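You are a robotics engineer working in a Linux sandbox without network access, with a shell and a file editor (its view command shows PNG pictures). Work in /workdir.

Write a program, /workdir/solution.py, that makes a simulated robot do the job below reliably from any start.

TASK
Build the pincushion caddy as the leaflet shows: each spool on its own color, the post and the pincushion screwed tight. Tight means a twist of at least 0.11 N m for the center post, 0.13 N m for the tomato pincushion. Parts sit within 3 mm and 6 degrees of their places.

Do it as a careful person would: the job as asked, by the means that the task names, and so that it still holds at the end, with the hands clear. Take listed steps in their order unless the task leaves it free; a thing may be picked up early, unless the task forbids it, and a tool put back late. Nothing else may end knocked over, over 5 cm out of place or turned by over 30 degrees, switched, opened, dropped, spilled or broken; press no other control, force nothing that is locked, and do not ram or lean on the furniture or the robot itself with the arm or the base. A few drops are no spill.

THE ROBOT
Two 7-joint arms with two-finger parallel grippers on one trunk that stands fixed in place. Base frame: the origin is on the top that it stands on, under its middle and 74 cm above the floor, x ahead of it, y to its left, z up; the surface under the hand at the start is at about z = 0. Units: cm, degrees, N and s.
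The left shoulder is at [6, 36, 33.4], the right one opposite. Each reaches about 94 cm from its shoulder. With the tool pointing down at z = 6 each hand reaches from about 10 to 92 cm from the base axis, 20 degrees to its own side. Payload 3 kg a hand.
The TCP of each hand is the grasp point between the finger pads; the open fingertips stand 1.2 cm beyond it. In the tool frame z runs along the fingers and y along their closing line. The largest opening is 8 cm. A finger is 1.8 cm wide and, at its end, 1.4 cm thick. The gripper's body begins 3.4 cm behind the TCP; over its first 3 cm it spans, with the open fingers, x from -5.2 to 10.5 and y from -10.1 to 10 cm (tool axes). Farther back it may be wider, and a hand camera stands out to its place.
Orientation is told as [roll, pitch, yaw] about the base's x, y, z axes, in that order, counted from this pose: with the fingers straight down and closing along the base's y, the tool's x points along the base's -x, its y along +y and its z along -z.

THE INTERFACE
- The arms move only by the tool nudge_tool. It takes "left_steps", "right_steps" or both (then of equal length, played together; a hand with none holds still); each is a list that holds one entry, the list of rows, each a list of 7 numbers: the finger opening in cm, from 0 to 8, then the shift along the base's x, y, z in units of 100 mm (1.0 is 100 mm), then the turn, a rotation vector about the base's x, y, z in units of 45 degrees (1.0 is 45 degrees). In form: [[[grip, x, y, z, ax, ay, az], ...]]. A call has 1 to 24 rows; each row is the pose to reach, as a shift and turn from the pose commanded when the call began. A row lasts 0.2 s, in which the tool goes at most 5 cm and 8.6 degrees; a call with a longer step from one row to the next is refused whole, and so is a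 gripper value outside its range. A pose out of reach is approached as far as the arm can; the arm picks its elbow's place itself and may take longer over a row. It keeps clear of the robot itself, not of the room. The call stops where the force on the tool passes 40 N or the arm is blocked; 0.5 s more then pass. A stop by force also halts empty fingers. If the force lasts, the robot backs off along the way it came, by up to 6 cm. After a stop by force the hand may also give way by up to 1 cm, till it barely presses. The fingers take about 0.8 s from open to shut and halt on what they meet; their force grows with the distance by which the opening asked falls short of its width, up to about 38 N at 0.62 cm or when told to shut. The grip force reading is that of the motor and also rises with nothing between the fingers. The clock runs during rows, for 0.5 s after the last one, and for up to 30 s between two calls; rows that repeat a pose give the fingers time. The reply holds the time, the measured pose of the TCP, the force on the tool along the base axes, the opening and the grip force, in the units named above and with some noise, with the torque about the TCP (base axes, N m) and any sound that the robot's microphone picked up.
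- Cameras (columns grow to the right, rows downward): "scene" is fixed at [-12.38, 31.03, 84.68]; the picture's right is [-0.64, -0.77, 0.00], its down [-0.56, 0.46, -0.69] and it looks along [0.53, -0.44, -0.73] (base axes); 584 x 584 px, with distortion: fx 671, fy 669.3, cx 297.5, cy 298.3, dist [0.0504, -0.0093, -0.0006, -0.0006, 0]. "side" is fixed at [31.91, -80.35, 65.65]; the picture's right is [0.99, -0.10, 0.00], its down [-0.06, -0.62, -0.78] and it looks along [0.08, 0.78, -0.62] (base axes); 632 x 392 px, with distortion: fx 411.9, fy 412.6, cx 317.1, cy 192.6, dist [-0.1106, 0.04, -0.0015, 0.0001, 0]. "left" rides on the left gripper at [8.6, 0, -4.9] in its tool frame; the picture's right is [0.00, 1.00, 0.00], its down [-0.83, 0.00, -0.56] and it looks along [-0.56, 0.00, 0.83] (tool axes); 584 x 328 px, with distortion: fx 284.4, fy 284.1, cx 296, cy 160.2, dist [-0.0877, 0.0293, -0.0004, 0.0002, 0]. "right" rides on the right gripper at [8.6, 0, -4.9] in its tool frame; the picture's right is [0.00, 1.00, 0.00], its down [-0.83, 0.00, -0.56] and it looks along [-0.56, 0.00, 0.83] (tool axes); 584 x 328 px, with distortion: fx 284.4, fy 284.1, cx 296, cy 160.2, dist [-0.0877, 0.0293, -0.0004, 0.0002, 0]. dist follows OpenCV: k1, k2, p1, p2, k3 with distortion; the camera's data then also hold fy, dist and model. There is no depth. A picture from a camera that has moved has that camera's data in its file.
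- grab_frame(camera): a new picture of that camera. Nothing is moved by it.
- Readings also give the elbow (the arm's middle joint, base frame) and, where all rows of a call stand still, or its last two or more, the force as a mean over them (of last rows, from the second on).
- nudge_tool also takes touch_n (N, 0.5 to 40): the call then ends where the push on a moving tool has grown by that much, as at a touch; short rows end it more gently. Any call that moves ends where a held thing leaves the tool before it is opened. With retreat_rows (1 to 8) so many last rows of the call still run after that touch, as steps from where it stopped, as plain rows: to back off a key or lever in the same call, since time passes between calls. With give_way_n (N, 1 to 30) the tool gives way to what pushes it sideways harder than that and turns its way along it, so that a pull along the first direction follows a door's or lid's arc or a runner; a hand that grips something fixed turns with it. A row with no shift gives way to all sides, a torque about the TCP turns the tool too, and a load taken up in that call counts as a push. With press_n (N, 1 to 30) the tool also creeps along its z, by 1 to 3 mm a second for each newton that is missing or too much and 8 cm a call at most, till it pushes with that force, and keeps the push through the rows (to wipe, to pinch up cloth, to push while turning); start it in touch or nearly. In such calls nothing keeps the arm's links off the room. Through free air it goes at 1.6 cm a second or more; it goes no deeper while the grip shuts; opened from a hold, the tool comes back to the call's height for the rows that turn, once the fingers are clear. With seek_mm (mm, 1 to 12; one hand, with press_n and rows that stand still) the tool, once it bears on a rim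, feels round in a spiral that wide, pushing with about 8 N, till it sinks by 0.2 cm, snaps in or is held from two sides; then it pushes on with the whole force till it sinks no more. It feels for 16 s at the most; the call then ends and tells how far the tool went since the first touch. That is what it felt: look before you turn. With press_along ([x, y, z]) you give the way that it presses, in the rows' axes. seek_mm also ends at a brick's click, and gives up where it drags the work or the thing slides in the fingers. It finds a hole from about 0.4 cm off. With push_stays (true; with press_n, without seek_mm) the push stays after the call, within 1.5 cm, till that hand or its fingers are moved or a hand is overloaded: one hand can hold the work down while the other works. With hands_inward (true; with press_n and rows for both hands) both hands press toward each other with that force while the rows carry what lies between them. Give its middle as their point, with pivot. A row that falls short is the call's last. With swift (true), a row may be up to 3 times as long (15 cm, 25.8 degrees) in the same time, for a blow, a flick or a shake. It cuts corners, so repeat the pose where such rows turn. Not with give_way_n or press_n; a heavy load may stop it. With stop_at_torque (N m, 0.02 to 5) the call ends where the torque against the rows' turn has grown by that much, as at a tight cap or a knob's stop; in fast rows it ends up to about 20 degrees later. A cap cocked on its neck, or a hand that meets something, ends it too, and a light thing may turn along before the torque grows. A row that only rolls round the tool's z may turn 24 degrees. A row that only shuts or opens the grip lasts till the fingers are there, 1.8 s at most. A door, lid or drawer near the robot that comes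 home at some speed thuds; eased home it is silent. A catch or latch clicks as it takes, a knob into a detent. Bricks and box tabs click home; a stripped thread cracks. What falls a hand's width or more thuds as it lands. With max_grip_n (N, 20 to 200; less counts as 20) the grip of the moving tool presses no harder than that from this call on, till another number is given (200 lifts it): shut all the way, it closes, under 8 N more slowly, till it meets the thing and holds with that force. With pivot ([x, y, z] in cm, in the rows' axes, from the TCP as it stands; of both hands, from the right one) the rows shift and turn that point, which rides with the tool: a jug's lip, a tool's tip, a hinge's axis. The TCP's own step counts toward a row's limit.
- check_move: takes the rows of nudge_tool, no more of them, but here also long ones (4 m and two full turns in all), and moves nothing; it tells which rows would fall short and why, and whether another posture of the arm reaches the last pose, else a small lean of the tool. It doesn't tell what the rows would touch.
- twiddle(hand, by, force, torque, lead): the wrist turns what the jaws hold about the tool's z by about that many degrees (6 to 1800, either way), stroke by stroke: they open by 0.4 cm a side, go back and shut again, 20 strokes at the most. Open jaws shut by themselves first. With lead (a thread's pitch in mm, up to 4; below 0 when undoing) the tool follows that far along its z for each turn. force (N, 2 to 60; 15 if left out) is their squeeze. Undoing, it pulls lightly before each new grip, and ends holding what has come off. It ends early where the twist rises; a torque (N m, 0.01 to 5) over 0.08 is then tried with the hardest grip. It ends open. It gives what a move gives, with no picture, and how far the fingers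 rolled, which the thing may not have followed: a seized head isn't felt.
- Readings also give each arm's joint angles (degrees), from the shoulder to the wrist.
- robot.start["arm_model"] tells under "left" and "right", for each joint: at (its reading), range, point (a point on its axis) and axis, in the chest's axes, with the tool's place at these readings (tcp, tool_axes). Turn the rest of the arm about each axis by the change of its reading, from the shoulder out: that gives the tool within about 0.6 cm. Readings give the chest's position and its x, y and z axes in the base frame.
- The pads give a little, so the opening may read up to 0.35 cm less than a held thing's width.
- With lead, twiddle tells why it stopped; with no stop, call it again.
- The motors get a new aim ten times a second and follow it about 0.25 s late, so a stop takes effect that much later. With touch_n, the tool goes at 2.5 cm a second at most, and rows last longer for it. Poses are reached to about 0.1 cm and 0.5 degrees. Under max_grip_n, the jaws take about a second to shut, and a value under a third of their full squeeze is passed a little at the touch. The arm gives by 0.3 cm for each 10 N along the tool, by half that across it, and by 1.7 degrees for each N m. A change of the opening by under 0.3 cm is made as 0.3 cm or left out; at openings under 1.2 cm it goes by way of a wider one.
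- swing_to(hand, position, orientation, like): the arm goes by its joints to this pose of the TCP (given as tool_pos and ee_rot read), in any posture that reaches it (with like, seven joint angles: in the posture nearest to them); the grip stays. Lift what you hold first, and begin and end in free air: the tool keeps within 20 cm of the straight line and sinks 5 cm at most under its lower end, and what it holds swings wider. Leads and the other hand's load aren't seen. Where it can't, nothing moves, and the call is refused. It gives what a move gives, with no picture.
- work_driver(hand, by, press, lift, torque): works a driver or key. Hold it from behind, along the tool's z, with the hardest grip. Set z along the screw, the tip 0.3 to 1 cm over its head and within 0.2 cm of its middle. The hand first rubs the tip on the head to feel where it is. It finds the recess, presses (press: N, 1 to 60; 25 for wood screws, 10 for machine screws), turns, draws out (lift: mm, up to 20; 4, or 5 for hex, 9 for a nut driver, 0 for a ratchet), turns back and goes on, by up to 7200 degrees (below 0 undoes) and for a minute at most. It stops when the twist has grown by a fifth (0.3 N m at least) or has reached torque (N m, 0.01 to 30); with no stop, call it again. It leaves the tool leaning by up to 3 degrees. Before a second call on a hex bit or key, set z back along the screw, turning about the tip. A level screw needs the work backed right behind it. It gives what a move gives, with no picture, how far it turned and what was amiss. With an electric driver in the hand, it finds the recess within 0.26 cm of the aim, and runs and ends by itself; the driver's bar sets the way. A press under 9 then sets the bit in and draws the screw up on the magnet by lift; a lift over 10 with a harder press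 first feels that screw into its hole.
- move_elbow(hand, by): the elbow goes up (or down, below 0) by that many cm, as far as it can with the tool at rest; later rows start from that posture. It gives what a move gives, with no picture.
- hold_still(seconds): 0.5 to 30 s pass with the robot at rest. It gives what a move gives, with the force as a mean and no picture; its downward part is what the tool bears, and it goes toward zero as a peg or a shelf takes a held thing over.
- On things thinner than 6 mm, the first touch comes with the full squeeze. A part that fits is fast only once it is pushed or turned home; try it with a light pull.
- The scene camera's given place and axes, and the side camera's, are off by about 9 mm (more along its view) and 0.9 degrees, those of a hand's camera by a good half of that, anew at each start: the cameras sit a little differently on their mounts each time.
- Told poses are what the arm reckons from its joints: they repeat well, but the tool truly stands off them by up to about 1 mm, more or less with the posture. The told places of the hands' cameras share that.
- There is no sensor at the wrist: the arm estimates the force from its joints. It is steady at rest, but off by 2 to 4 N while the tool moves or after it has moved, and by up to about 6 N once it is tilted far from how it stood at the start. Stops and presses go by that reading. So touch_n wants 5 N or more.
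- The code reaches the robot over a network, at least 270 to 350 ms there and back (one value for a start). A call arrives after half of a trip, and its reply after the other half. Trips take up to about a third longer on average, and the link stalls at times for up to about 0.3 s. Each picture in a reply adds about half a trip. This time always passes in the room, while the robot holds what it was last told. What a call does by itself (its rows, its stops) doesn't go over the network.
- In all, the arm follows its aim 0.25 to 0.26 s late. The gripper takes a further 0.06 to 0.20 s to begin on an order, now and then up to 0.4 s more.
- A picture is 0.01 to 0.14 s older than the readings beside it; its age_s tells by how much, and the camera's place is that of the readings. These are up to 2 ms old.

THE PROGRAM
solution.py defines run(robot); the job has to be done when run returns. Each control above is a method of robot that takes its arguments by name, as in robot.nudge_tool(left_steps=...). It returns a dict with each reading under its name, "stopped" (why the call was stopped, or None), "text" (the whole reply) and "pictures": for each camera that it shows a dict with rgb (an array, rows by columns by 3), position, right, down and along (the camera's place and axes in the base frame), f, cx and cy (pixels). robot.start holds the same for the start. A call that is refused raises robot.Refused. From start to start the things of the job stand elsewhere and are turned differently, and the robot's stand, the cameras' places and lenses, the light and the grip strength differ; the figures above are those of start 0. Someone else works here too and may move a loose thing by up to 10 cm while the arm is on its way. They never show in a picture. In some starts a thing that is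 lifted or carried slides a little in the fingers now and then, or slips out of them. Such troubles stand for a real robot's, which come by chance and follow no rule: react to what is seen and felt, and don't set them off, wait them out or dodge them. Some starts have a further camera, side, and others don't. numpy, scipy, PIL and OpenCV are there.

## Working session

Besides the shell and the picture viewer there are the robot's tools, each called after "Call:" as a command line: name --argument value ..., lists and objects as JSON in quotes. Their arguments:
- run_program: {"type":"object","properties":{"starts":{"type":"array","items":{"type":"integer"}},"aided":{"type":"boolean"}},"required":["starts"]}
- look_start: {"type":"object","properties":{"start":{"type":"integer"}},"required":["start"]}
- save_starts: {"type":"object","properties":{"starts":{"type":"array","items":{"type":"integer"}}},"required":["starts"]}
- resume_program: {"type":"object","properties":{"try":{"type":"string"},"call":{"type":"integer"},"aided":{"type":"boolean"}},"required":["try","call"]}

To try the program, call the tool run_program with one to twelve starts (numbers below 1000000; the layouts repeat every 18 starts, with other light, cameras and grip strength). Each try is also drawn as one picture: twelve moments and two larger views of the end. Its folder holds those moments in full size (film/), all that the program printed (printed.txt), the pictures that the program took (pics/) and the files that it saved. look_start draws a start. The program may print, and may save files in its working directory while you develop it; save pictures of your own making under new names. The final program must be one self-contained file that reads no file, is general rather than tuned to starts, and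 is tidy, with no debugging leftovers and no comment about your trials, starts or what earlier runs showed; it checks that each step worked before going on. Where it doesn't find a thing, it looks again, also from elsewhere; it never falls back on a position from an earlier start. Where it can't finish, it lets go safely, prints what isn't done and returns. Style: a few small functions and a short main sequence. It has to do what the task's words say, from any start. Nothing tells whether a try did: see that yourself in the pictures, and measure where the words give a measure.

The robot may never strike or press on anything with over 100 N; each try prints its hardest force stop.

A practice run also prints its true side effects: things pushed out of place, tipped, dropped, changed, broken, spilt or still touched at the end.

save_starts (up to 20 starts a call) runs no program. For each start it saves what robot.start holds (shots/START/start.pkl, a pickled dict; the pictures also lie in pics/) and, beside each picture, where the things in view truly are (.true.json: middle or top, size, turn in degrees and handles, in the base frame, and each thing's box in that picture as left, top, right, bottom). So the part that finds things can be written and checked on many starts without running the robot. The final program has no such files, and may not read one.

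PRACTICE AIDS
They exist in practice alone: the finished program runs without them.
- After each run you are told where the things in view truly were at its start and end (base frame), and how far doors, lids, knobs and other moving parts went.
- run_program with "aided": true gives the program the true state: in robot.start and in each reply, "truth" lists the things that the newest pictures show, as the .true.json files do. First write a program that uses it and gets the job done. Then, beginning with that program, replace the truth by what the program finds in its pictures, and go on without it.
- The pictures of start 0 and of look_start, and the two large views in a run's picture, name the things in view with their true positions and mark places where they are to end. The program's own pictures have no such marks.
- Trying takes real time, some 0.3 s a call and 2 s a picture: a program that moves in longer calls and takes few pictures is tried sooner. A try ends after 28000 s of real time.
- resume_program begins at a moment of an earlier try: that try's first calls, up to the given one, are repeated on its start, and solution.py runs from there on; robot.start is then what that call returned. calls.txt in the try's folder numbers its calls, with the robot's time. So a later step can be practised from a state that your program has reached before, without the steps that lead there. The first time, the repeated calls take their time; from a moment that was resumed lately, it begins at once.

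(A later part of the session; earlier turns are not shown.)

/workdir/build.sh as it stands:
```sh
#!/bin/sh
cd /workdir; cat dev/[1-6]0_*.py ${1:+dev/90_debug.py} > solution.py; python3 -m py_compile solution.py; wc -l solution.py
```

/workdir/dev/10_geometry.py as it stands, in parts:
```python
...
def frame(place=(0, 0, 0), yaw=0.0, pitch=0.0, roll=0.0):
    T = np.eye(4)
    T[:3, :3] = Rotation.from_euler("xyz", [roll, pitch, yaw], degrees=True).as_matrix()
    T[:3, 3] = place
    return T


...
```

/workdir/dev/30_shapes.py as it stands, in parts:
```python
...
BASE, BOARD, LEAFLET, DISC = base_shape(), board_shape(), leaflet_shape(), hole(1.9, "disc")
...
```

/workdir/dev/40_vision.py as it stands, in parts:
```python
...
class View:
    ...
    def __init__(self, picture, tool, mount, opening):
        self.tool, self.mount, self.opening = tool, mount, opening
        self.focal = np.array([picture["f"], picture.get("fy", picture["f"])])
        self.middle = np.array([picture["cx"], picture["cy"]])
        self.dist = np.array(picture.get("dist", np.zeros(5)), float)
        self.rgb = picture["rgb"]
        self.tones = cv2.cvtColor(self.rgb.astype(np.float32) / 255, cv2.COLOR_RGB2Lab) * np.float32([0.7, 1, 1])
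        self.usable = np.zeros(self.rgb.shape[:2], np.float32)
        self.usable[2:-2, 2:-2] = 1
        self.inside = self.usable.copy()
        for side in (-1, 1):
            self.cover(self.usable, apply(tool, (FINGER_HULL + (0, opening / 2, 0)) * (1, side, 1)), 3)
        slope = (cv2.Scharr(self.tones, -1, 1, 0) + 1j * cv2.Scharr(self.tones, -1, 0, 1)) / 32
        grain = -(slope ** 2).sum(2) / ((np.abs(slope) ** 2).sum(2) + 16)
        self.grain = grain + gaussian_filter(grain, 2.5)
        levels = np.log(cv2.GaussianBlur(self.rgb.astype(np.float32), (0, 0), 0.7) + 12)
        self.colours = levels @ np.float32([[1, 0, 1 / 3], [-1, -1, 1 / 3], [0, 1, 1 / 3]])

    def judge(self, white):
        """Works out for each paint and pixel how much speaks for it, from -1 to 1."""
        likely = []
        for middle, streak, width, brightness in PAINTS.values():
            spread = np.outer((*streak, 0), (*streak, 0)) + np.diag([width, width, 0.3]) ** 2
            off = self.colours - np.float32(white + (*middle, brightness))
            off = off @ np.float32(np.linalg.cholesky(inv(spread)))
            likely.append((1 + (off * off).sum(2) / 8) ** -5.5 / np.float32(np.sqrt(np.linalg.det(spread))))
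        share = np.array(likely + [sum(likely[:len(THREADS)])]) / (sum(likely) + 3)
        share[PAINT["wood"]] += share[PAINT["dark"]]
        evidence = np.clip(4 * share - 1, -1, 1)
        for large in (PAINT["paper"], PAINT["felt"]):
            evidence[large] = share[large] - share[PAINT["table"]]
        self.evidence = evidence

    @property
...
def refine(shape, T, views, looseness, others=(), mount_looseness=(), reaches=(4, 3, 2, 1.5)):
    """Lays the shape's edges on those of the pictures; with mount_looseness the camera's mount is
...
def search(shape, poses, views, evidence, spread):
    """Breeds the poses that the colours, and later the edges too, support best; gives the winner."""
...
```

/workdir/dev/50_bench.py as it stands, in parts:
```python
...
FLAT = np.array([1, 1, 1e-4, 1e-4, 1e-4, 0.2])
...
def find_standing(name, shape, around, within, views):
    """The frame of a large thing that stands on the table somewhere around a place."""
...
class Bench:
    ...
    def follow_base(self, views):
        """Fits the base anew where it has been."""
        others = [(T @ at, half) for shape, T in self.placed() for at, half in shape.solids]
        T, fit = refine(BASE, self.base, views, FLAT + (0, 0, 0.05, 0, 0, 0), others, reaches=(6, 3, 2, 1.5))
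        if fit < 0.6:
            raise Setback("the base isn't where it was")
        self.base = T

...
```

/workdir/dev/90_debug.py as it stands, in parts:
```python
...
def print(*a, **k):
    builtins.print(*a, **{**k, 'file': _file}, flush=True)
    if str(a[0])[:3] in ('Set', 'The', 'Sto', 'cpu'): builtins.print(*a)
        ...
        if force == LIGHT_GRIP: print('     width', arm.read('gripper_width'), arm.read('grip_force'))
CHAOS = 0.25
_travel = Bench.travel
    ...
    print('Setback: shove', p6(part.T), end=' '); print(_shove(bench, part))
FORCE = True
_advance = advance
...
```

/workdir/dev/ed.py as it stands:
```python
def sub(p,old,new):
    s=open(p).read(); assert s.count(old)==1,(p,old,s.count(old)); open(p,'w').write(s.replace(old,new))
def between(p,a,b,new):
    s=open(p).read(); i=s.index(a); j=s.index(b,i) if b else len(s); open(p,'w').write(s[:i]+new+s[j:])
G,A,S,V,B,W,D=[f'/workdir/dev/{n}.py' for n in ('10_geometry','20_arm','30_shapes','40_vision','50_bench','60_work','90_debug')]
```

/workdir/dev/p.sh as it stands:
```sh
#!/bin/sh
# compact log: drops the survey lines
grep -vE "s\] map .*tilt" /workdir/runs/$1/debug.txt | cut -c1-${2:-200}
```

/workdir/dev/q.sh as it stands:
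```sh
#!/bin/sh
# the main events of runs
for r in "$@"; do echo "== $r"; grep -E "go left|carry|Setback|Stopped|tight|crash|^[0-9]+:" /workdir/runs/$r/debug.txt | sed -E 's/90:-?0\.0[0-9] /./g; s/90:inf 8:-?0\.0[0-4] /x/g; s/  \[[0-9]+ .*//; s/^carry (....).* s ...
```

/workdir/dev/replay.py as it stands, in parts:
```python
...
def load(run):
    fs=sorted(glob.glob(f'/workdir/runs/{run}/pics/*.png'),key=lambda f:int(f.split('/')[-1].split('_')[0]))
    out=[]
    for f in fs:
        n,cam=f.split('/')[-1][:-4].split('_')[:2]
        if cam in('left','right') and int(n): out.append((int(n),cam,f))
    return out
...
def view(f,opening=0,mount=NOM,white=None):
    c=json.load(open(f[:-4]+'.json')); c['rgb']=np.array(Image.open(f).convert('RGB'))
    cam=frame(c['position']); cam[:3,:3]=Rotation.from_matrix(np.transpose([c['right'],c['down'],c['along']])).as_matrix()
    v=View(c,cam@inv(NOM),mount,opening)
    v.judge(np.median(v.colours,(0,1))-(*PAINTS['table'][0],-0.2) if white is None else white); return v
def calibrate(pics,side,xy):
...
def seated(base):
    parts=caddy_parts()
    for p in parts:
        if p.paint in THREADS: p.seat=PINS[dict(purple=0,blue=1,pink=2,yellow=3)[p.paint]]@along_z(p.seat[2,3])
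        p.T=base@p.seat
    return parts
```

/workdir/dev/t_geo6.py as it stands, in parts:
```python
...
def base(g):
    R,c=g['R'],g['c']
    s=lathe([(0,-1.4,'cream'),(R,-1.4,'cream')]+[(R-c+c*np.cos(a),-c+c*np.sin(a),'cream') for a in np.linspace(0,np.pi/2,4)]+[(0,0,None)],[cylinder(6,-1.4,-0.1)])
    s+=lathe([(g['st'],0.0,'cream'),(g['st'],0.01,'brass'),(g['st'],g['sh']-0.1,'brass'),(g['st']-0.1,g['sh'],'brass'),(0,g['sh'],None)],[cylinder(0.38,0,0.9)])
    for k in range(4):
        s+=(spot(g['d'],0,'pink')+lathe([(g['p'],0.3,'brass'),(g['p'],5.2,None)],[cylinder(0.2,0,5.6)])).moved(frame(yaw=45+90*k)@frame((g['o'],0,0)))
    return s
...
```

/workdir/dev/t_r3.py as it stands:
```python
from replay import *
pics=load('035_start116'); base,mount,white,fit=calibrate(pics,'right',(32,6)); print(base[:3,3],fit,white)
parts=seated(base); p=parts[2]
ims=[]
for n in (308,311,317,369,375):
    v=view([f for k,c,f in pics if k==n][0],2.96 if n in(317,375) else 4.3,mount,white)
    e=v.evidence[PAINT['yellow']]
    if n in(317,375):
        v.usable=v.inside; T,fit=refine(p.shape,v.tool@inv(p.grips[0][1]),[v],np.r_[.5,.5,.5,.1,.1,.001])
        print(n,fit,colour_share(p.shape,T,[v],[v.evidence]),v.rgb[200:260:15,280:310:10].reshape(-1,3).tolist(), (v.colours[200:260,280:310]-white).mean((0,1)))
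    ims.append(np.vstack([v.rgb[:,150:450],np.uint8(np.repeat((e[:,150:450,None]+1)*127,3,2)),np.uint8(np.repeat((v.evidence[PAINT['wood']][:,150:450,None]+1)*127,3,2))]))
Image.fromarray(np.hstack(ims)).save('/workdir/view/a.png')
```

```bash
cd /workdir && python3 - <<'E'
import sys; sys.path.insert(0,'dev')
from ed import *
sub(V,'''        levels = np.log(cv2.GaussianBlur(self.rgb.astype(np.float32), (0, 0), 0.7) + 12)
        self.colours = levels @ np.float32([[1, 0, 1 / 3], [-1, -1, 1 / 3], [0, 1, 1 / 3]])
''','''        smooth = cv2.GaussianBlur(self.rgb.astype(np.float32), (0, 0), 0.7)
        self.colours = np.log(smooth + 12) @ np.float32([[1, 0, 1 / 3], [-1, -1, 1 / 3], [0, 1, 1 / 3]])
        self.glare = smooth.max(2) > 248
''')
sub(V,'''        """Works out for each paint and pixel how much speaks for it, from -1 to 1."""
''','''        """Works out for each paint and pixel how much speaks for it, from -1 to 1; glare speaks against none."""
''')
sub(V,'''        self.evidence = evidence
''','''        self.evidence = np.where(self.glare, np.maximum(evidence, 0), evidence)
''')
E
./build.sh; cd dev && OMP_NUM_THREADS=1 python3 t_r3.py | cut -c1-60
cd /workdir; python3 - <<'E'
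import re,glob,collections,numpy as np
# margins of accepted fits in the debug logs
rows=collections.defaultdict(list)
for f in glob.glob('runs/026*/debug.txt')+glob.glob('runs/03[34]*/debug.txt'):
    for l in open(f):
        m=re.search(r'\] (held|find|map) (\w+).*tilt [\d.]+ ((?:-?[\d.]+/-?[\d.]+ )+)',l)
        if m:
            q=[tuple(map(float,t.split('/'))) for t in m[3].split()]
            b=max(q,key=lambda t:t[0]+t[1]/2); rows[m[1],m[2]].append(b)
for k in sorted(rows):
    a=np.array(rows[k]); print(k,len(a),'fit',np.percentile(a[:,0],[0,5,50]).round(2),'share',np.percentile(a[:,1],[0,5,50]).round(2))
E
```

```text
1334 solution.py
[31.95  6.09  1.7 ] 0.9918120088194955 [ 0.12 -0.12  5.07]
317 0.820298483932903 0.36358274668994406 [[255, 255, 123], 
375 0.8375797512923788 0.5843137119514155 [[255, 213, 64], [
('find', 'blue') 57 fit [0.57 0.64 0.8 ] share [0.41 0.44 0.77]
('find', 'center') 136 fit [0.39 0.49 0.79] share [0.34 0.43 0.77]
('find', 'petal') 42 fit [0.65 0.7  0.88] share [0.72 0.91 0.96]
('find', 'pincus') 107 fit [0.45 0.63 0.84] share [0.56 0.59 0.68]
('find', 'pink') 68 fit [0.52 0.64 0.81] share [0.46 0.64 0.79]
('find', 'purple') 84 fit [0.56 0.65 0.8 ] share [0.41 0.6  0.77]
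('find', 'yellow') 49 fit [0.49 0.56 0.79] share [0.49 0.56 0.75]
('held', 'blue') 47 fit [0.48 0.67 0.74] share [0.34 0.4  0.64]
('held', 'center') 72 fit [0.47 0.52 0.74] share [0.5  0.63 0.82]
('held', 'petal') 39 fit [0.41 0.45 0.63] share [0.89 0.91 0.94]
('held', 'pincus') 58 fit [0.29 0.46 0.67] share [0.33 0.5  0.74]
('held', 'pink') 53 fit [0.51 0.59 0.73] share [0.35 0.4  0.82]
('held', 'purple') 63 fit [0.57 0.59 0.75] share [0.3  0.34 0.78]
('held', 'yellow') 43 fit [0.33 0.5  0.73] share [0.36 0.39 0.74]
('map', 'blue') 59 fit [0.53 0.56 0.73] share [0.37 0.57 0.69]
('map', 'center') 59 fit [0.43 0.48 0.69] share [0.5  0.57 0.79]
('map', 'petal') 57 fit [0.72 0.78 0.85] share [0.82 0.89 0.99]
('map', 'pincus') 70 fit [0.62 0.67 0.74] share [0.58 0.59 0.69]
('map', 'pink') 56 fit [0.62 0.63 0.83] share [0.57 0.62 0.74]
('map', 'purple') 58 fit [0.51 0.58 0.74] share [0.59 0.61 0.72]
('map', 'yellow') 47 fit [0.64 0.7  0.8 ] share [0.46 0.61 0.72]
```

```bash
cd /workdir && cat > dev/t_r5.py <<'E'
from replay import *
for run,side,xy,ns,k in (('035_start109','left',(27,-4),(511,514,517),5),('035_start116','right',(32,6),(334,337,340),2)):
    pics=load(run); base,mount,white,fit=calibrate(pics,side,xy)
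    parts=seated(base)[:k]
    vs=[view([f for k,c,f in pics if k==n][0],0,mount,white) for n in ns]
    for yaw in (0,5,10,15,20,30,45):
        W=base@frame(yaw=yaw); others=[(W@p.seat@at,h) for p in parts for at,h in p.shape.solids]
        T,fit=refine(BASE,W,vs,FLAT+(0,0,.05,0,0,0),others,reaches=(6,3,2,1.5)); print(run,yaw,'->',np.degrees(np.arctan2(T[1,0],T[0,0])).round(1),round(fit,2))
    for _ in range(4):
        T=find_standing('base',BASE,base[:3,3],12,vs); print('search',T[:3,3],np.degrees(np.arctan2(T[1,0],T[0,0])).round(1))
E
cd dev && OMP_NUM_THREADS=1 python3 t_r5.py
```

```text
035_start109 0 -> -0.2 0.76
035_start109 5 -> -0.2 0.75
035_start109 10 -> -0.3 0.71
035_start109 15 -> 18.3 0.44
035_start109 20 -> 21.9 0.43
035_start109 30 -> 28.5 0.42
035_start109 45 -> 47.1 0.41
search [27.06 -4.11  1.7 ] -0.1
search [27.06 -4.11  1.7 ] -0.1
search [27.06 -4.11  1.7 ] -0.1
search [27.06 -4.11  1.7 ] -0.1
035_start116 0 -> -0.1 0.96
035_start116 5 -> -0.1 0.96
035_start116 10 -> -0.1 0.95
035_start116 15 -> 11.5 0.42
035_start116 20 -> 21.8 0.39
035_start116 30 -> 26.5 0.38
035_start116 45 -> 44.7 0.36
search [31.93  6.16  1.7 ] -0.0
search [31.93  6.16  1.7 ] -0.0
search [31.93  6.16  1.7 ] -0.0
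search [31.93  6.16  1.7 ] -0.0
```

```bash
cd /workdir && python3 - <<'E'
import sys; sys.path.insert(0,'dev')
from ed import *
sub(B,'if fit < 0.6:','if fit < 0.55:')
sub(D,'CHAOS = 0.25','CHAOS = 0')
sub(D,'FORCE = True','FORCE = False')
E
./build.sh d
```

```text
1454 solution.py
```

Call:
run_program --starts '[121,124,125,108,111,113]' --aided true

```text
start 121: the program ran to its end; ended at 1806 s after 792 calls; force stops 0; side effects: none; picture: runs/036_start121/film.png
truly, at the start (base frame, cm): silk spool middle [41.3, 24.1, 3.2], turned -111.0 degrees; silk spool middle [26.8, 8.0, 1.7], turned -180.0 degrees; silk spool middle [42.5, 16.7, 3.2], turned -50.0 degrees; silk spool middle [28.4, 28.7, 3.2], turned 44.0 degrees; petal plate middle [36.8, -20.0, 2.5], turned -91.0 degrees; center post middle [34.3, -12.6, 4.2], turned -179.0 degrees; tomato pincushion middle [21.0, -22.6, 3.1], turned -102.0 degrees; caddy leaflet middle [59.1, -6.0, 13.3], turned -97.0 degrees; caddy spool board middle [32.0, 20.5, 0.5], turned -90.0 degrees; caddy parts board middle [31.8, -20.3, 1.1], turned -91.0 degrees
truly, at the end (base frame, cm): silk spool middle [29.2, -1.8, 3.8], turned 132.0 degrees; silk spool middle [35.0, 3.8, 3.8], turned -142.0 degrees; silk spool middle [34.9, -1.9, 3.8], turned 20.0 degrees; silk spool middle [29.3, 4.0, 3.8], turned -43.0 degrees; petal plate middle [32.0, 1.0, 6.6], turned -92.0 degrees; center post middle [32.1, 1.0, 4.9], turned -114.0 degrees; tomato pincushion middle [32.1, 1.0, 8.9], turned -168.0 degrees
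The center post is tight at 0.25 N m.
Setback: the purple spool slipped out.
Setback: the yellow spool slipped out.
Setback: the yellow spool slipped out.
Setback: the fingers missed the yellow spool.
Setback: the pink spool slipped out.
Setback: the pink spool isn't where it was.
The pincushion is tight at 0.33 N m.
The caddy is built.
cpu 449 robot 1805.4

start 124: the program ran to its end; ended at 1417 s after 648 calls; force stops 0; side effects: none; picture: runs/036_start124/film.png
truly, at the start (base frame, cm): silk spool middle [42.2, 25.8, 1.4], turned 94.0 degrees; silk spool middle [21.5, 7.8, 1.7], turned 176.0 degrees; silk spool middle [37.1, 20.3, 3.2], turned -14.0 degrees; silk spool middle [21.7, 27.6, 3.2], turned -116.0 degrees; petal plate middle [32.0, -18.0, 2.5], turned -90.0 degrees; center post middle [17.4, -15.7, 4.2], turned 21.0 degrees; tomato pincushion middle [26.8, -26.6, 3.1], turned 172.0 degrees; caddy leaflet middle [54.6, -4.1, 13.3], turned -87.0 degrees; caddy spool board middle [27.2, 20.8, 0.5], turned -92.0 degrees; caddy base middle [27.0, 1.0, 3.8], turned -90.0 degrees; caddy parts board middle [27.0, -18.5, 1.1], turned -90.0 degrees; caddy cutting mat middle [27.0, 1.0, 0.2], turned -90.0 degrees
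truly, at the end (base frame, cm): silk spool middle [24.2, -1.7, 3.8], turned 162.0 degrees; silk spool middle [29.9, 3.7, 3.8], turned 6.0 degrees; silk spool middle [29.8, -1.8, 3.8], turned 102.0 degrees; silk spool middle [24.2, 3.9, 3.8], turned -119.0 degrees; petal plate middle [26.9, 1.0, 6.6], turned -91.0 degrees; center post middle [27.0, 1.0, 4.9], turned -39.0 degrees; tomato pincushion middle [27.0, 1.0, 8.9], turned 169.0 degrees
The center post is tight at 0.25 N m.
The pincushion is tight at 0.40 N m.
The caddy is built.
cpu 294 robot 1417.2

start 125: the program ran to its end; ended at 2087 s after 860 calls; force stops 0; side effects: none; picture: runs/036_start125/film.png
truly, at the start (base frame, cm): silk spool middle [24.8, 17.3, 3.2], turned -169.0 degrees; silk spool middle [31.0, 27.5, 3.2], turned -16.0 degrees; silk spool middle [42.8, 34.3, 3.2], turned -141.0 degrees; silk spool middle [16.2, 28.4, 1.4], turned 97.0 degrees; petal plate middle [37.0, -13.0, 2.5], turned -90.0 degrees; center post middle [40.2, -6.5, 4.2], turned -92.0 degrees; tomato pincushion middle [27.7, -22.5, 3.1], turned 32.0 degrees; caddy leaflet middle [60.0, 4.7, 13.3], turned -94.0 degrees; caddy spool board middle [32.0, 25.5, 0.5], turned -90.0 degrees; caddy parts board middle [32.0, -13.5, 1.1], turned -90.0 degrees; caddy base middle [32.0, 6.0, 3.8], turned -90.0 degrees; caddy cutting mat middle [32.0, 6.0, 0.2], turned -90.0 degrees
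truly, at the end (base frame, cm): silk spool middle [29.2, 3.1, 3.8], turned 132.0 degrees; silk spool middle [34.9, 8.7, 3.8], turned 51.0 degrees; silk spool middle [34.7, 3.0, 3.8], turned -116.0 degrees; silk spool middle [29.3, 8.8, 3.8], turned -122.0 degrees; petal plate middle [32.0, 5.9, 6.6], turned -91.0 degrees; center post middle [32.0, 5.9, 4.9], turned -126.0 degrees; tomato pincushion middle [32.0, 5.9, 8.9], turned 31.0 degrees
The center post is tight at 0.35 N m.
Setback: the purple spool isn't where it was.
Setback: the purple spool slipped out.
Setback: shove [15.96 28.48  1.5 ] tilt 90.0
Setback: there was no way to take hold of the blue spool.
Setback: shove [15.93 28.4   1.5 ] tilt 90.0
Setback: no free way for the left arm.
Setback: shove [16.   28.44  1.5 ] tilt 90.0
Setback: there was no way to take hold of the blue spool.
Setback: shove [15.93 28.43  1.5 ] tilt 90.0
Setback: there was no way to take hold of the blue spool.
Setback: shove [15.91 28.44  1.5 ] tilt 90.0
Setback: swing_to was refused: it found no way there; nothing moved.
Setback: shove [15.92 28.44  1.5 ] tilt 90.0
Setback: there was no way to take hold of the blue spool.
Setback: the blue spool slipped out.
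Setback: the petal plate slipped out.
The pincushion is tight at 0.38 N m.
The caddy is built.
cpu 607 robot 2087.3

start 108: the program ran to its end; ended at 1280 s after 589 calls; force stops 0; side effects: none; picture: runs/036_start108/film.png
truly, at the start (base frame, cm): silk spool middle [39.8, 16.8, 3.2], turned 178.0 degrees; silk spool middle [41.7, 24.4, 3.2], turned -99.0 degrees; silk spool middle [30.9, 8.6, 3.2], turned -116.0 degrees; silk spool middle [23.2, 13.3, 3.2], turned -153.0 degrees; petal plate middle [37.0, -23.0, 2.5], turned -90.0 degrees; center post middle [29.5, -37.6, 1.1], turned 179.0 degrees; tomato pincushion middle [20.2, -15.0, 3.1], turned -123.0 degrees; caddy leaflet middle [60.1, 4.5, 13.3], turned -85.0 degrees; caddy spool board middle [32.0, 15.5, 0.5], turned -90.0 degrees; caddy parts board middle [32.0, -23.5, 1.1], turned -90.0 degrees
truly, at the end (base frame, cm): silk spool middle [29.1, -6.7, 3.8], turned -75.0 degrees; silk spool middle [34.9, -1.1, 3.8], turned -89.0 degrees; silk spool middle [34.8, -6.8, 3.8], turned 140.0 degrees; silk spool middle [29.3, -1.1, 3.8], turned 166.0 degrees; petal plate middle [32.0, -4.0, 6.6], turned -1.0 degrees; center post middle [32.0, -3.9, 4.9], turned 95.0 degrees; tomato pincushion middle [32.0, -3.9, 8.9], turned -33.0 degrees
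The center post is tight at 0.33 N m.
The pincushion is tight at 0.31 N m.
The caddy is built.
cpu 253 robot 1279.7

start 111: the program ran to its end; ended at 1403 s after 655 calls; force stops 0; side effects: none; picture: runs/036_start111/film.png
truly, at the start (base frame, cm): silk spool middle [34.2, 17.9, 3.2], turned 76.0 degrees; silk spool middle [16.3, 29.5, 3.2], turned -117.0 degrees; silk spool middle [33.4, 12.0, 3.2], turned 162.0 degrees; silk spool middle [21.8, 20.3, 3.2], turned 121.0 degrees; petal plate middle [27.0, -18.0, 2.5], turned -90.0 degrees; center post middle [17.7, -16.3, 4.2], turned -132.0 degrees; tomato pincushion middle [10.9, -22.5, 3.1], turned -71.0 degrees; caddy leaflet middle [51.3, 2.9, 13.3], turned -89.0 degrees; notebook middle [48.5, -68.0, 0.7], turned -96.0 degrees; caddy spool board middle [22.0, 20.5, 0.5], turned -90.0 degrees
truly, at the end (base frame, cm): silk spool middle [19.2, -1.8, 3.8], turned -47.0 degrees; silk spool middle [25.0, 3.8, 3.8], turned -147.0 degrees; silk spool middle [24.8, -1.9, 3.8], turned -153.0 degrees; silk spool middle [19.4, 3.9, 3.8], turned 72.0 degrees; petal plate middle [22.0, 1.0, 6.6], turned -93.0 degrees; center post middle [22.0, 1.0, 4.9], turned 155.0 degrees; tomato pincushion middle [22.0, 1.0, 8.9], turned -121.0 degrees; notebook middle [48.5, -68.0, 0.7], turned -96.0 degrees
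The center post is tight at 0.22 N m.
The pincushion is tight at 0.30 N m.
The caddy is built.
cpu 288 robot 1403.0

start 113: the program ran to its end; ended at 1358 s after 593 calls; force stops 0; side effects: none; picture: runs/036_start113/film.png
truly, at the start (base frame, cm): silk spool middle [15.2, 24.7, 3.2], turned 172.0 degrees; silk spool middle [17.5, 18.3, 1.7], turned 169.0 degrees; silk spool middle [36.5, 38.1, 3.2], turned 87.0 degrees; silk spool middle [33.9, 22.2, 3.2], turned -130.0 degrees; petal plate middle [31.9, -8.5, 2.5], turned -91.0 degrees; center post middle [27.6, -17.3, 4.2], turned 53.0 degrees; tomato pincushion middle [20.7, -16.6, 3.1], turned -118.0 degrees; caddy leaflet middle [53.9, 12.8, 13.3], turned -99.0 degrees; caddy parts board middle [26.9, -8.9, 1.1], turned -91.0 degrees; caddy base middle [27.0, 11.0, 3.8], turned -90.0 degrees; caddy cutting mat middle [27.0, 11.0, 0.2], turned -90.0 degrees; caddy spool board middle [27.0, 30.5, 0.5], turned -90.0 degrees
truly, at the end (base frame, cm): silk spool middle [24.1, 8.2, 3.8], turned 128.0 degrees; silk spool middle [29.8, 13.8, 3.8], turned -152.0 degrees; silk spool middle [29.8, 8.3, 3.8], turned 114.0 degrees; silk spool middle [24.2, 14.0, 3.8], turned -117.0 degrees; petal plate middle [27.0, 11.1, 6.6], turned -91.0 degrees; center post middle [27.0, 11.1, 4.9], turned 128.0 degrees; tomato pincushion middle [27.0, 11.1, 8.9], turned -30.0 degrees
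The center post is tight at 0.19 N m.
The pincushion is tight at 0.29 N m.
The caddy is built.
cpu 291 robot 1357.7
```

```bash
cd /workdir; sh dev/q.sh 036_start121 036_start125; sh dev/p.sh 036_start121 170 | sed -n '14,80p'
```

```text
== 036_start121
cent>r0 x......90:-0.11 ..x.....90:inf 8:0.13 8:0.10 8:0.13 90:inf 8:0.12 8:0.07 8:0.05 90:inf 8:0.08   purp_r3(4.2,0) Setback: the purple spool slipped out. purp>r0 yell>r0 Setback: the yellow spool slipped out. yell>r0 Setback: the yellow spool slipped out. yell_r3(4.4,0) Setback: the fingers missed the yellow spool. yell_r9(4.1,90) yell_l3(4.3,0) yell>l0 pink>l0      go left 5.20 at [41.25 24.08 10.8 ] F [ 0.3 -0.2  0. ] q [-12.  -0.  31. 161.   1.  19.  35.] stopped in row 1 (left hand): the held thing left the tool; the comman Setback: the pink spool slipped out. pink_l3(3.4,0) pink>r0 Setback: the pink spool isn't where it was. pink>r0 blue>r0 peta>r0 pinc>l0 90:-0.10 ......................x90:inf 8:0.36 8:0.38   
== 036_start125
cent>r0 ...............90:0.12 8:0.31 8:0.38      base [32.04  5.96  1.69] yaw 0.1 fit 0.99  purp>r0 Setback: the purple spool isn't where it was. purp>r0 Setback: the purple spool slipped out. purp_r3(4.6,0) purp>l0 yell>l0 pink>r0 Setback: shove [15.96 28.48  1.5 ] tilt 90.0      go left 29.69 at [ 6.55 11.01 24.34] F [2.4 1.7 0.7] q [ 39. -99.  64. 174.  63.  92. 109.]  Setback: there was no way to take hold of the blue spool. Setback: shove [15.93 28.4   1.5 ] tilt 90.0 Setback: no free way for the left arm. Setback: shove [16.   28.44  1.5 ] tilt 90.0      go left 32.38 at [16.01 19.14 35.28] F [1.3 1.2 0.2] q [ 30. -99.  26. 174.  26.  88.  24.]  Setback: there was no way to take hold of the blue spool. Setback: shove [15.93 28.43  1.5 ] tilt 90.0      go left 33.10 at [15.53 19.13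 36.07] F [-0.3  2.5  0.5] q [ 34. -99.  23. 174.  23.  87.  49.]  Setback: there was no way to take hold of the blue spool. Setback: shove [15.91 28.44  1.5 ] tilt 90.0 Setback: swing_to was refused: it found no way there; nothing moved. Setback: shove [15.92 28.44  1.5 ] tilt 90.0      go left 29.71 at [17.73 19.85 32.33] F [ 1.3 -1.2  1.3] q [  5. -99.  30. 174.  42. 100.  20.]  Setback: there was no way to take hold of the blue spool. blue_r26(12.7,90) blue_r3(4.5,0) blue>l0 Setback: the blue spool slipped out. blue_l3(4.4,0) blue>r0 peta>r1 Setback: the petal plate slipped out. pinc>l0 .................x......90:inf 8:0.43 8:0.45   
90:inf 8:0.00 90:-0.02 90:-0.01 90:-0.02 90:-0.02 90:-0.02 90:-0.04 90:-0.11 90:-0.02 90:0.02 90:inf 8:-0.03 90:0.05 90:-0.03 90:-0.01 90:-0.02 90:0.03 90:inf 8:0.13 8:0.
The center post is tight at 0.25 N m.
carry purple spool set_down right grip 3 cost 4.2 to [ 28.87 -18.22   3.15] tilt 0.0
  [25 508s] find purple [26.9   8.16  1.81] tilt 90.0 0.88/0.78 err [-0.   -0.   -0.12]/90 moved [ 0.09 -0.04 -0.05]
  [26 516s] find purple [26.86  8.35  1.8 ] tilt 90.0 0.68/0.65 0.70/0.81 err [ 0.16 -0.04 -0.21]/90 moved [ 0.17 -0.04 -0.09]
     width 2.93 21.8
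Setback: the purple spool slipped out.
carry purple spool set_on right grip 0 cost 1.1 to [34.91  3.8   3.86] tilt 0.0
  [33 586s] find purple [26.8   8.48  2.46] tilt 0.0 0.89/0.73 err [ 0.02 -0.    0.04]/180 moved [-0.02 -0.04  0.08]
  [34 592s] find purple [26.81  8.52  2.46] tilt 0.0 0.86/0.84 err [-0.02 -0.01  0.04]/180 moved [-0.04 -0.01 -0.  ]
     width 2.9 22.3
  [35 602s] held purple [26.79  8.5  14.62] tilt 0.3 0.77/0.61 0.74/0.65 err [ 0.    0.01 -0.02]/180 moved [ 0.02 -0.01 -0.07]
  [36 607s] held purple [34.98  3.91 14.53] tilt 2.0 0.77/0.85 0.77/0.88 err [-0.06 -0.05 -0.03]/180 moved [-0.06  0.    0.05]
  [37 613s] held purple [34.92  3.8  10.23] tilt 0.3 0.71/0.89 0.67/0.86 err [-0.01 -0.01 -0.03]/178 moved [-0.01 -0.    0.01]
     lower to 4.55: left 0.06 dF [ 0.8 -2.1  1.3] 
     lower to -0.15: left 0.17 dF [-1.1  0.8  5.1] 
  [38 635s] find purple [34.94  3.8   3.92] tilt 0.0 0.76/0.66 0.77/0.74 err [-0.03 -0.03 -0.12]/180 moved [ 0.04 -0.01 -0.04]
carry yellow spool set_on right grip 0 cost 1.0 to [34.9  -1.86  3.87] tilt 0.0
  [39 649s] find yellow [42.54 16.7   3.22] tilt 0.0 0.80/0.59 0.82/0.51 err [ 0.04 -0.02 -0.02]/0 moved [ 0.04 -0.02  0.02]
  [40 657s] find yellow [42.52 16.7   3.19] tilt 0.0 0.79/0.65 0.78/0.67 err [ 0.02 -0.01  0.01]/0 moved [-0.02  0.01  0.03]
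     width 2.96 21.7
Setback: the yellow spool slipped out.
carry yellow spool set_on right grip 0 cost 1.2 to [34.88 -1.87  3.88] tilt 0.0
  [46 724s] find yellow [42.58 17.08  3.19] tilt 0.0 0.81/0.59 0.80/0.55 err [ 0.08 -0.02  0.01]/0 moved [ 0.04  0.02 -0.  ]
  [47 732s] find yellow [42.56 17.08  3.17] tilt 0.0 0.81/0.70 0.81/0.69 err [ 0.06 -0.02  0.03]/0 moved [-0.02  0.01  0.02]
     width 2.96 22.1
Setback: the yellow spool slipped out.
carry yellow spool set_down right grip 3 cost 4.4 to [ 28.82 -20.22   3.15] tilt 0.0
  [54 809s] find yellow [46.38 18.99  2.16] tilt 90.0 0.83/0.85 err [ 0.08 -0.07 -0.29]/105 moved [ 0.11 -0.03 -0.24]
  [55 817s] find yellow [44.93 18.74  2.14] tilt 68.2 0.19/0.41 0.55/0.88 err [ 1.27  0.13 -1.  ]/105 moved [ 1.27  0.19 -0.7 ]
     width 4.32 0.0
Setback: the fingers missed the yellow spool.
carry yellow spool set_down right grip 9 cost 4.1 to [51.   24.47  1.49] tilt 90.0
  [62 904s] find yellow [47.64 19.65  1.5 ] tilt 90.0 0.71/0.84 0.71/0.87 err [-0.05 -0.04 -0.1 ]/90 moved [-0.07  0.07 -0.  ]
  [63 911s] find yellow [47.59 19.64  1.5 ] tilt 90.0 0.71/0.89 0.71/0.90 err [-0.01 -0.06 -0.1 ]/90 moved [ 0.04 -0.02  0.  ]
     width 2.9 22.2
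  [64 921s] held yellow [47.7  19.73 15.19] tilt 89.9 0.69/0.83 0.69/0.82 err [0.01 0.03 0.01]/90 moved [-0.05 -0.01  0.03]
  [65 928s] held yellow [51.02 24.54 15.13] tilt 90.4 0.66/0.63 0.65/0.64 err [ 0.05 -0.05 -0.03]/90 moved [-0.01 -0.    0.01]
     lower to -0.15: left 0.09 dF [-0.2 -0.7  2.6] 
  [66 948s] find yellow [51.   24.42  1.5 ] tilt 90.0 0.69/0.85 0.69/0.81 err [ 0.07 -0.04 -0.1 ]/90 moved [ 0.06 -0.02 -0.07]
carry yellow spool set_down left grip 3 cost 4.3 to [51.   34.47  2.15] tilt 0.0
  [68 977s] find yellow [51.06 24.57  1.5 ] tilt 90.0 0.68/0.78 0.72/0.78 err [ 0.03  0.02 -0.13]/90 moved [ 0.15 -0.06 -0.09]
  [69 985s] find yellow [51.12 24.73  1.5 ] tilt 90.0 0.67/0.68 0.68/0.66 err [ 0.17 -0.01 -0.21]/90 moved [ 0.14 -0.03 -0.08]
     width 2.93 21.6
  [70 994s] held yellow [53.35 28.89 15.37] tilt 90.0 0.62/0.84 0.46/0.77 err [-0.02 -0.04  0.04]/90 moved [-0.22 -0.01  0.22]
  [71 1004s] held yellow [51.03 34.44 14.38] tilt 2.4 0.58/0.93 0.54/0.89 err [-0.04 -0.01 -0.03]/0 moved [ 0.01 -0.   -0.1 ]
     lower to -0.15: left 0.23 dF [0.4 1.1 1.4] stopped in row 10 (left hand): the force
  [72 1025s] find yellow [50.85 34.38  2.15] tilt 0.0 0.82/0.58 0.80/0.58 err [-0.03  0.03  0.06]/0 moved [-0.01  0.07  0.17]
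carry yellow spool set_on left grip 0 cost 1.4 to [34.88 -1.84  3.85] tilt 0.0
  [73 1035s] find yellow [50.9  34.39  2.18] tilt 0.0 0.70/0.72 0.71/0.71 err [ 0.01 -0.01  0.02]/0 moved [-0.03 -0.03 -0.03]
  [74 1043s] find yellow [50.88 34.37  2.16] tilt 0.0 0.78/0.81 0.77/0.81 err [ 0.04 -0.    0.04]/0 moved [0.03 0.   0.01]
     width 2.96 21.6
  [75 1053s] held yellow [50.89 34.39 14.68] tilt 0.5 0.82/0.80 err [ 0.02  0.   -0.08]/0 moved [ 0.02 -0.01 -0.07]
  [76 1059s] held yellow [34.81 -1.82 14.63] tilt 0.5 0.76/0.83 0.71/0.83 err [ 0.11 -0.07 -0.03]/0 moved [ 0.02 -0.   -0.01]
  [77 1065s] held yellow [34.87 -1.86 10.15] tilt 0.2 0.73/0.89 0.74/0.86 err [ 0.04 -0.02 -0.05]/0 moved [-0.03 -0.    0.04]
     lower to 4.55: left 0.05 dF [1.1 0.6 0. ] 
     lower to -0.15: left 0.23 dF [-1.1  0.1  0.6] stopped in row 24 (left hand): the force
  [78 1086s] find yellow [34.89 -1.88  3.93] tilt 0.0 0.63/0.53 0.64/0.65 err [ 0.05 -0.1  -0.13]/0 moved [-0.04 -0.06 -0.03]
carry pink spool set_on left grip 0 cost 1.0 to [29.24 -1.83  3.85] tilt 0.0
  [79 1095s] find pink s [41.31 24.1   3.15] tilt 0.0 0.91/0.84 err [-0.01 -0.    0.05]/0 moved [-0.02  0.02  0.1 ]
  [80 1102s] find pink s [41.29 24.08  3.16] tilt 0.0 0.79/0.90 err [ 0.01 -0.02  0.04]/0 moved [ 0.03 -0.01 -0.02]
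     width 2.96 22.2
     go left 5.20 at [41.25 24.08 10.8 ] F [ 0.3 -0.2  0. ] q [-12.  -0.  31. 161.   1.  19.  35.] stopped in row 1 (left hand): the held thing left the tool; the comman
Setback: the pink spool slipped out.
carry pink spool set_down left grip 3 cost 3.4 to [29.   20.47  3.15] tilt 0.0
  [86 1166s] find pink s [44.08 27.08  2.5 ] tilt 90.0 0.92/0.83 err [ 0.03  0.05 -0.14]/90 moved [ 0.06 -0.07 -0.03]
  [87 1173s] find pink s [44.1  27.24  2.5 ] tilt 90.0 0.64/0.74 0.66/0.87 err [ 0.17  0.03 -0.22]/90 moved [ 0.14 -0.02 -0.08]
```

```bash
cd /workdir && sh dev/p.sh 036_start125 200 | sed -n '/shove/,$p' | head -70; cat dev/t_plan.py
```

```text
Setback: shove [15.96 28.48  1.5 ] tilt 90.0      go left 29.69 at [ 6.55 11.01 24.34] F [2.4 1.7 0.7] q [ 39. -99.  64. 174.  63.  92. 109.] 
False
Setback: there was no way to take hold of the blue spool.
  [68 932s] find blue s [15.93 28.4   1.5 ] tilt 90.0 0.62/0.78 0.67/0.81 err [-0.14  0.23 -0.08]/90 moved [-0.05  0.15  0.01]
Setback: shove [15.93 28.4   1.5 ] tilt 90.0 Setback: no free way for the left arm.
  [72 1011s] find blue s [16.   28.44  1.5 ] tilt 90.0 0.69/0.77 0.70/0.78 err [-0.15  0.15 -0.09]/90 moved [-0.08  0.03  0.04]
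Setback: shove [16.   28.44  1.5 ] tilt 90.0      go left 32.38 at [16.01 19.14 35.28] F [1.3 1.2 0.2] q [ 30. -99.  26. 174.  26.  88.  24.] 
False
Setback: there was no way to take hold of the blue spool.
  [76 1087s] find blue s [15.93 28.43  1.5 ] tilt 90.0 0.60/0.77 0.63/0.79 err [-0.17  0.22 -0.08]/90 moved [-0.07  0.13  0.03]
Setback: shove [15.93 28.43  1.5 ] tilt 90.0      go left 33.10 at [15.53 19.13 36.07] F [-0.3  2.5  0.5] q [ 34. -99.  23. 174.  23.  87.  49.] 
False
Setback: there was no way to take hold of the blue spool.
  [80 1163s] find blue s [15.91 28.44  1.5 ] tilt 90.0 0.62/0.78 0.65/0.74 err [-0.19  0.23 -0.08]/90 moved [-0.12  0.13  0.01]
Setback: shove [15.91 28.44  1.5 ] tilt 90.0 Setback: swing_to was refused: it found no way there; nothing moved.
  [84 1248s] find blue s [15.92 28.44  1.5 ] tilt 90.0 0.60/0.81 0.69/0.77 err [-0.19  0.22 -0.08]/90 moved [-0.11  0.09  0.07]
Setback: shove [15.92 28.44  1.5 ] tilt 90.0      go left 29.71 at [17.73 19.85 32.33] F [ 1.3 -1.2  1.3] q [  5. -99.  30. 174.  42. 100.  20.] 
False
Setback: there was no way to take hold of the blue spool.
  [88 1324s] find blue s [15.97 28.44  1.5 ] tilt 90.0 0.67/0.75 0.60/0.80 err [-0.16  0.18 -0.08]/90 moved [-0.08  0.02  0.04]
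carry blue spool set_down right grip 26 cost 12.7 to [ 29.   -11.39   2.5 ] tilt 90.0
  [89 1345s] find blue s [15.92 28.47  1.5 ] tilt 90.0 0.58/0.86 0.59/0.79 err [0.23 0.14 0.14]/90 moved [0.03 0.03 0.04]
  [90 1353s] find blue s [16.08 28.49  1.5 ] tilt 90.0 0.44/0.73 0.76/0.87 err [0.13 0.13 0.03]/90 moved [-0.11 -0.   -0.11]
     width 2.83 18.8
  [91 1363s] held blue s [23.26 28.05 15.43] tilt 90.1 0.69/0.89 0.68/0.93 err [0.03 0.05 0.01]/90 moved [-0.01  0.02  0.02]
  [92 1370s] held blue s [ 29.02 -11.37  15.31] tilt 92.4 0.76/0.84 0.77/0.86 err [0.08 0.08 0.06]/93 moved [-0.07  0.    0.06]
     lower to -0.15: left 0.15 dF [ 0.6 -0.1  1.1] stopped in row 11 (right hand): the forc
  [93 1391s] find blue s [ 28.5  -11.5    2.43] tilt 90.0 0.47/0.52 0.67/0.81 err [0.17 0.01 0.15]/90 moved [ 0.04 -0.49  0.16]
carry blue spool set_down right grip 3 cost 4.5 to [ 23.   -11.4    3.15] tilt 0.0
  [95 1418s] find blue s [ 28.69 -11.7    2.5 ] tilt 90.0 0.80/0.70 0.82/0.70 err [-0.01 -0.07 -0.11]/90 moved [ 0.06  0.01 -0.04]
  [96 1426s] find blue s [ 28.77 -11.91   2.5 ] tilt 90.0 0.61/0.53 0.58/0.58 err [ 0.18 -0.04 -0.22]/90 moved [ 0.19  0.03 -0.11]
     width 2.94 17.6
  [97 1436s] held blue s [ 31.09 -15.82  15.39] tilt 89.1 0.72/0.92 0.43/0.81 err [-0.25 -0.05  0.16]/90 moved [-0.32  0.01  0.34]
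  [98 1444s] held blue s [ 22.97 -11.5   14.13] tilt 1.8 0.87/0.96 err [-0.15  0.03  0.08]/179 moved [-0.03  0.01 -0.06]
     lower to -0.15: left 0.07 dF [-0.2 -0.1  0.3] 
  [99 1463s] find blue s [ 23.05 -11.49   3.15] tilt 0.0 0.84/0.76 0.82/0.74 err [-0.05  0.05  0.02]/180 moved [0.1  0.03 0.03]
carry blue spool set_on left grip 0 cost 2.3 to [29.18  8.71  3.91] tilt 0.0
  [100 1481s] find blue s [ 23.04 -11.5    3.15] tilt 0.0 0.85/0.79 err [-0.02 -0.06  0.05]/180 moved [-0.01 -0.01 -0.  ]
  [101 1488s] find blue s [ 23.02 -11.51   3.15] tilt 0.0 0.85/0.83 err [-0.04 -0.07  0.05]/180 moved [-0.02 -0.01  0.  ]
     width 2.91 17.2
Setback: the blue spool slipped out.
carry blue spool set_down left grip 3 cost 4.4 to [30.87 31.57  3.15] tilt 0.0
  [106 1551s] find blue s [ 24.91 -12.88   2.5 ] tilt 90.0 0.77/0.80 0.77/0.76 err [-0.    0.04 -0.12]/90 moved [ 0.04  0.05 -0.03]
  [107 1559s] find blue s [ 25.05 -12.93   2.5 ] tilt 90.0 0.63/0.68 0.64/0.66 err [ 0.12  0.01 -0.19]/90 moved [ 0.13 -0.03 -0.07]
     width 2.91 17.7
  [108 1569s] held blue s [ 28.51 -16.7   15.42] tilt 89.6 0.59/0.81 0.44/0.74 err [0.04 0.01 0.07]/90 moved [-0.13  0.    0.18]
  [109 1578s] held blue s [30.6  31.12 14.41] tilt 10.7 0.73/0.91 0.54/0.82 err [0.18 0.03 0.29]/179 moved [0.25 0.   0.33]
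     lower to -0.15: left 0.36 dF [-2.3 -1.3  0.6] stopped in row 4 (left hand): the force 
  [110 1600s] find blue s [31.29 32.3   3.15] tilt 0.0 0.21/0.05 0.74/0.74 err [-0.03  0.01  0.04]/180 moved [-0.65 -0.01 -0.43]
carry blue spool set_on right grip 0 cost 2.0 to [29.2   8.72  3.9 ] tilt 0.0
  [111 1614s] find blue s [31.29 32.43  3.15] tilt 0.0 0.89/0.83 err [-0.1   0.08  0.05]/180 moved [-0.11  0.08  0.  ]
  [112 1620s] find blue s [31.27 32.45  3.15] tilt 0.0 0.85/0.88 err [-0.1   0.12  0.05]/180 moved [0.   0.03 0.  ]
     width 2.96 17.5
  [113 1630s] held blue s [31.24 32.56 14.49] tilt 2.4 0.83/0.96 err [-0.09  0.15  0.01]/179 moved [0.01 0.01 0.06]
  [114 1636s] held blue s [29.21  8.74 14.56] tilt 1.8 0.78/0.85 0.78/0.95 err [-0.17  0.01  0.04]/180 moved [ 0.04 -0.   -0.04]
     base [32.04  5.99  1.71] yaw 0.2 fit 0.93
  [115 1641s] held blue s [29.22  8.77 10.12] tilt 0.3 0.80/0.90 err [-0.1   0.03 -0.02]/178 moved [ 0.01  0.   -0.01]
     lower to 4.55: left 0.07 dF [-0.7 -0.6  0.6] 
     lower to -0.15: left 0.20 dF [-0.7 -0.5  4.8] 
  [116 1662s] find blue s [29.22  8.8   4.05] tilt 0.0 0.75/0.64 0.70/0.69 err [-0.05  0.08 -0.25]/180 moved [ 0.03  0.04 -0.16]
carry petal plate set_on right grip 1 cost 1.9 to [32.05  5.98  6.6 ] tilt 0.0
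  [117 1670s] find petal  [ 37.03 -12.86   2.4 ] tilt 0.0 0.88/0.97 err [-0.14 -0.03  0.1 ]/0 moved [-0.15  0.    0.01]
  [118 1677s] find petal  [ 37.02 -12.89   2.43] tilt 0.0 0.89/0.97 err [-0.11 -0.02  0.07]/0 moved [ 0.02  0.02 -0.02]
     width 6.08 20.9
  [119 1687s] held petal  [ 36.97 -12.81  14.82] tilt 0.3 0.57/0.94 0.34/0.88 err [-0.09  0.03  0.08]/0 moved [-0.04  0.02  0.05]
  [120 1693s] held petal  [32.05  6.07 14.86] tilt 0.3 0.63/0.94 0.63/0.96 err [-0.17  0.05  0.04]/0 moved [-0.02  0.01  0.01]
  [121 1699s] held petal  [32.01  5.93  6.57] tilt 0.1 0.11/-0.34 0.76/0.83 err [-0.03 -0.01  0.03]/0 moved [ 0.05 -0.02  2.77]
Setback: the petal plate slipped out.
     base [31.99  5.94  1.72] yaw 0.1 fit 0.79
carry pincushion set_on left grip 0 cost 1.7 to [31.99  5.94  8.96] tilt 0.0
# offline: the planning on mapped layouts, with moves as teleports
import sys,pickle,time,glob
for f in ('10_geometry','20_arm','30_shapes','40_vision','50_bench','60_work'): exec(open(f'/workdir/dev/{f}.py').read())
np.set_printoptions(suppress=True,precision=1,linewidth=190)
class Rb: start=pickle.load(open('/workdir/shots/13/start.pkl','rb'))
def bench_for(s):
    b=Bench(Rb); ms=[pickle.load(open(f'/workdir/dev/maps/{s}{k}.pkl','rb')) for k in 'rl']
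    b.base,b.leaflet,b.boards,_=ms[0]
    for i,p in enumerate(b.parts):
        p.T,p.seat=ms[0][3][i]
        if p.T is None: p.T=ms[1][3][i][0]
    for a in b.arms: a.readings[f'{a.side}_joint angles']=np.degrees(PARKED); a.grip=0
    return b
OUT=[]
def carry(bench,part,option,put):
    k=[i for i,g in enumerate(part.grips) if g is option[2]][0]; arm=option[1]; bench.arm=arm
    OUT.append(f"{part.name[:4]}{'>' if put is set_on else '_'}{arm.side[0]}{k}({option[0]:.1f})"+('' if put is set_on else f"{option[5][:2,3].round()}{'L' if abs(option[5][2,2])<.5 else ''}"))
    part.T=option[5]; arm.readings[f'{arm.side}_joint angles']=np.degrees(option[6]); arm.other.readings[f'{arm.other.side}_joint angles']=np.degrees(PARKED)
def screw_down(bench,part):
    c=[best_of(bench,arm,part.T@part.turns,part.grips[0],way_round,bench.solids(part))[0] for arm in bench.arms]; OUT.append(f'screw{np.array(c)}')
Bench.survey=lambda *a: None
def inspect(b,p):
    if abs(p.T[2,2])<.3 and p.T[2,3]<1.4: p.T[2,3]=1.09 if p.twist else 1.5
    n=[np.isfinite(arm.postures(np.array([[frame(p.T[:3,3], yaw, -lean) @ along_z(30) @ frame(yaw=90, roll=180)] for yaw in range(0,360,30)])@inv(arm.mount), b.solids()+OVER_PARTS,0)[1]).sum() for arm in b.arms for lean in (15,40)]
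    OUT.append('i'+''.join('%x'%k for k in n))
Bench.inspect=inspect
withdraw=lambda arm: None
if __name__=='__main__':
  ss=sorted({int(f.split('/')[-1][:-5]) for f in glob.glob('/workdir/dev/maps/*.pkl')},key=lambda s:s%18)
  if sys.argv[1] in 'ab': ss=ss[sys.argv[1]=='b'::2]
  else: ss=[s for s in ss if str(s%18) in sys.argv[1:]]
  for s in ss:
    b=bench_for(s); OUT.clear(); t0=time.time()
    try:
        for p in b.parts: install(b,p)
    except Setback as e: OUT.append('FAIL '+str(e))
    print(s%18,*OUT,round(time.time()-t0),flush=True)
```

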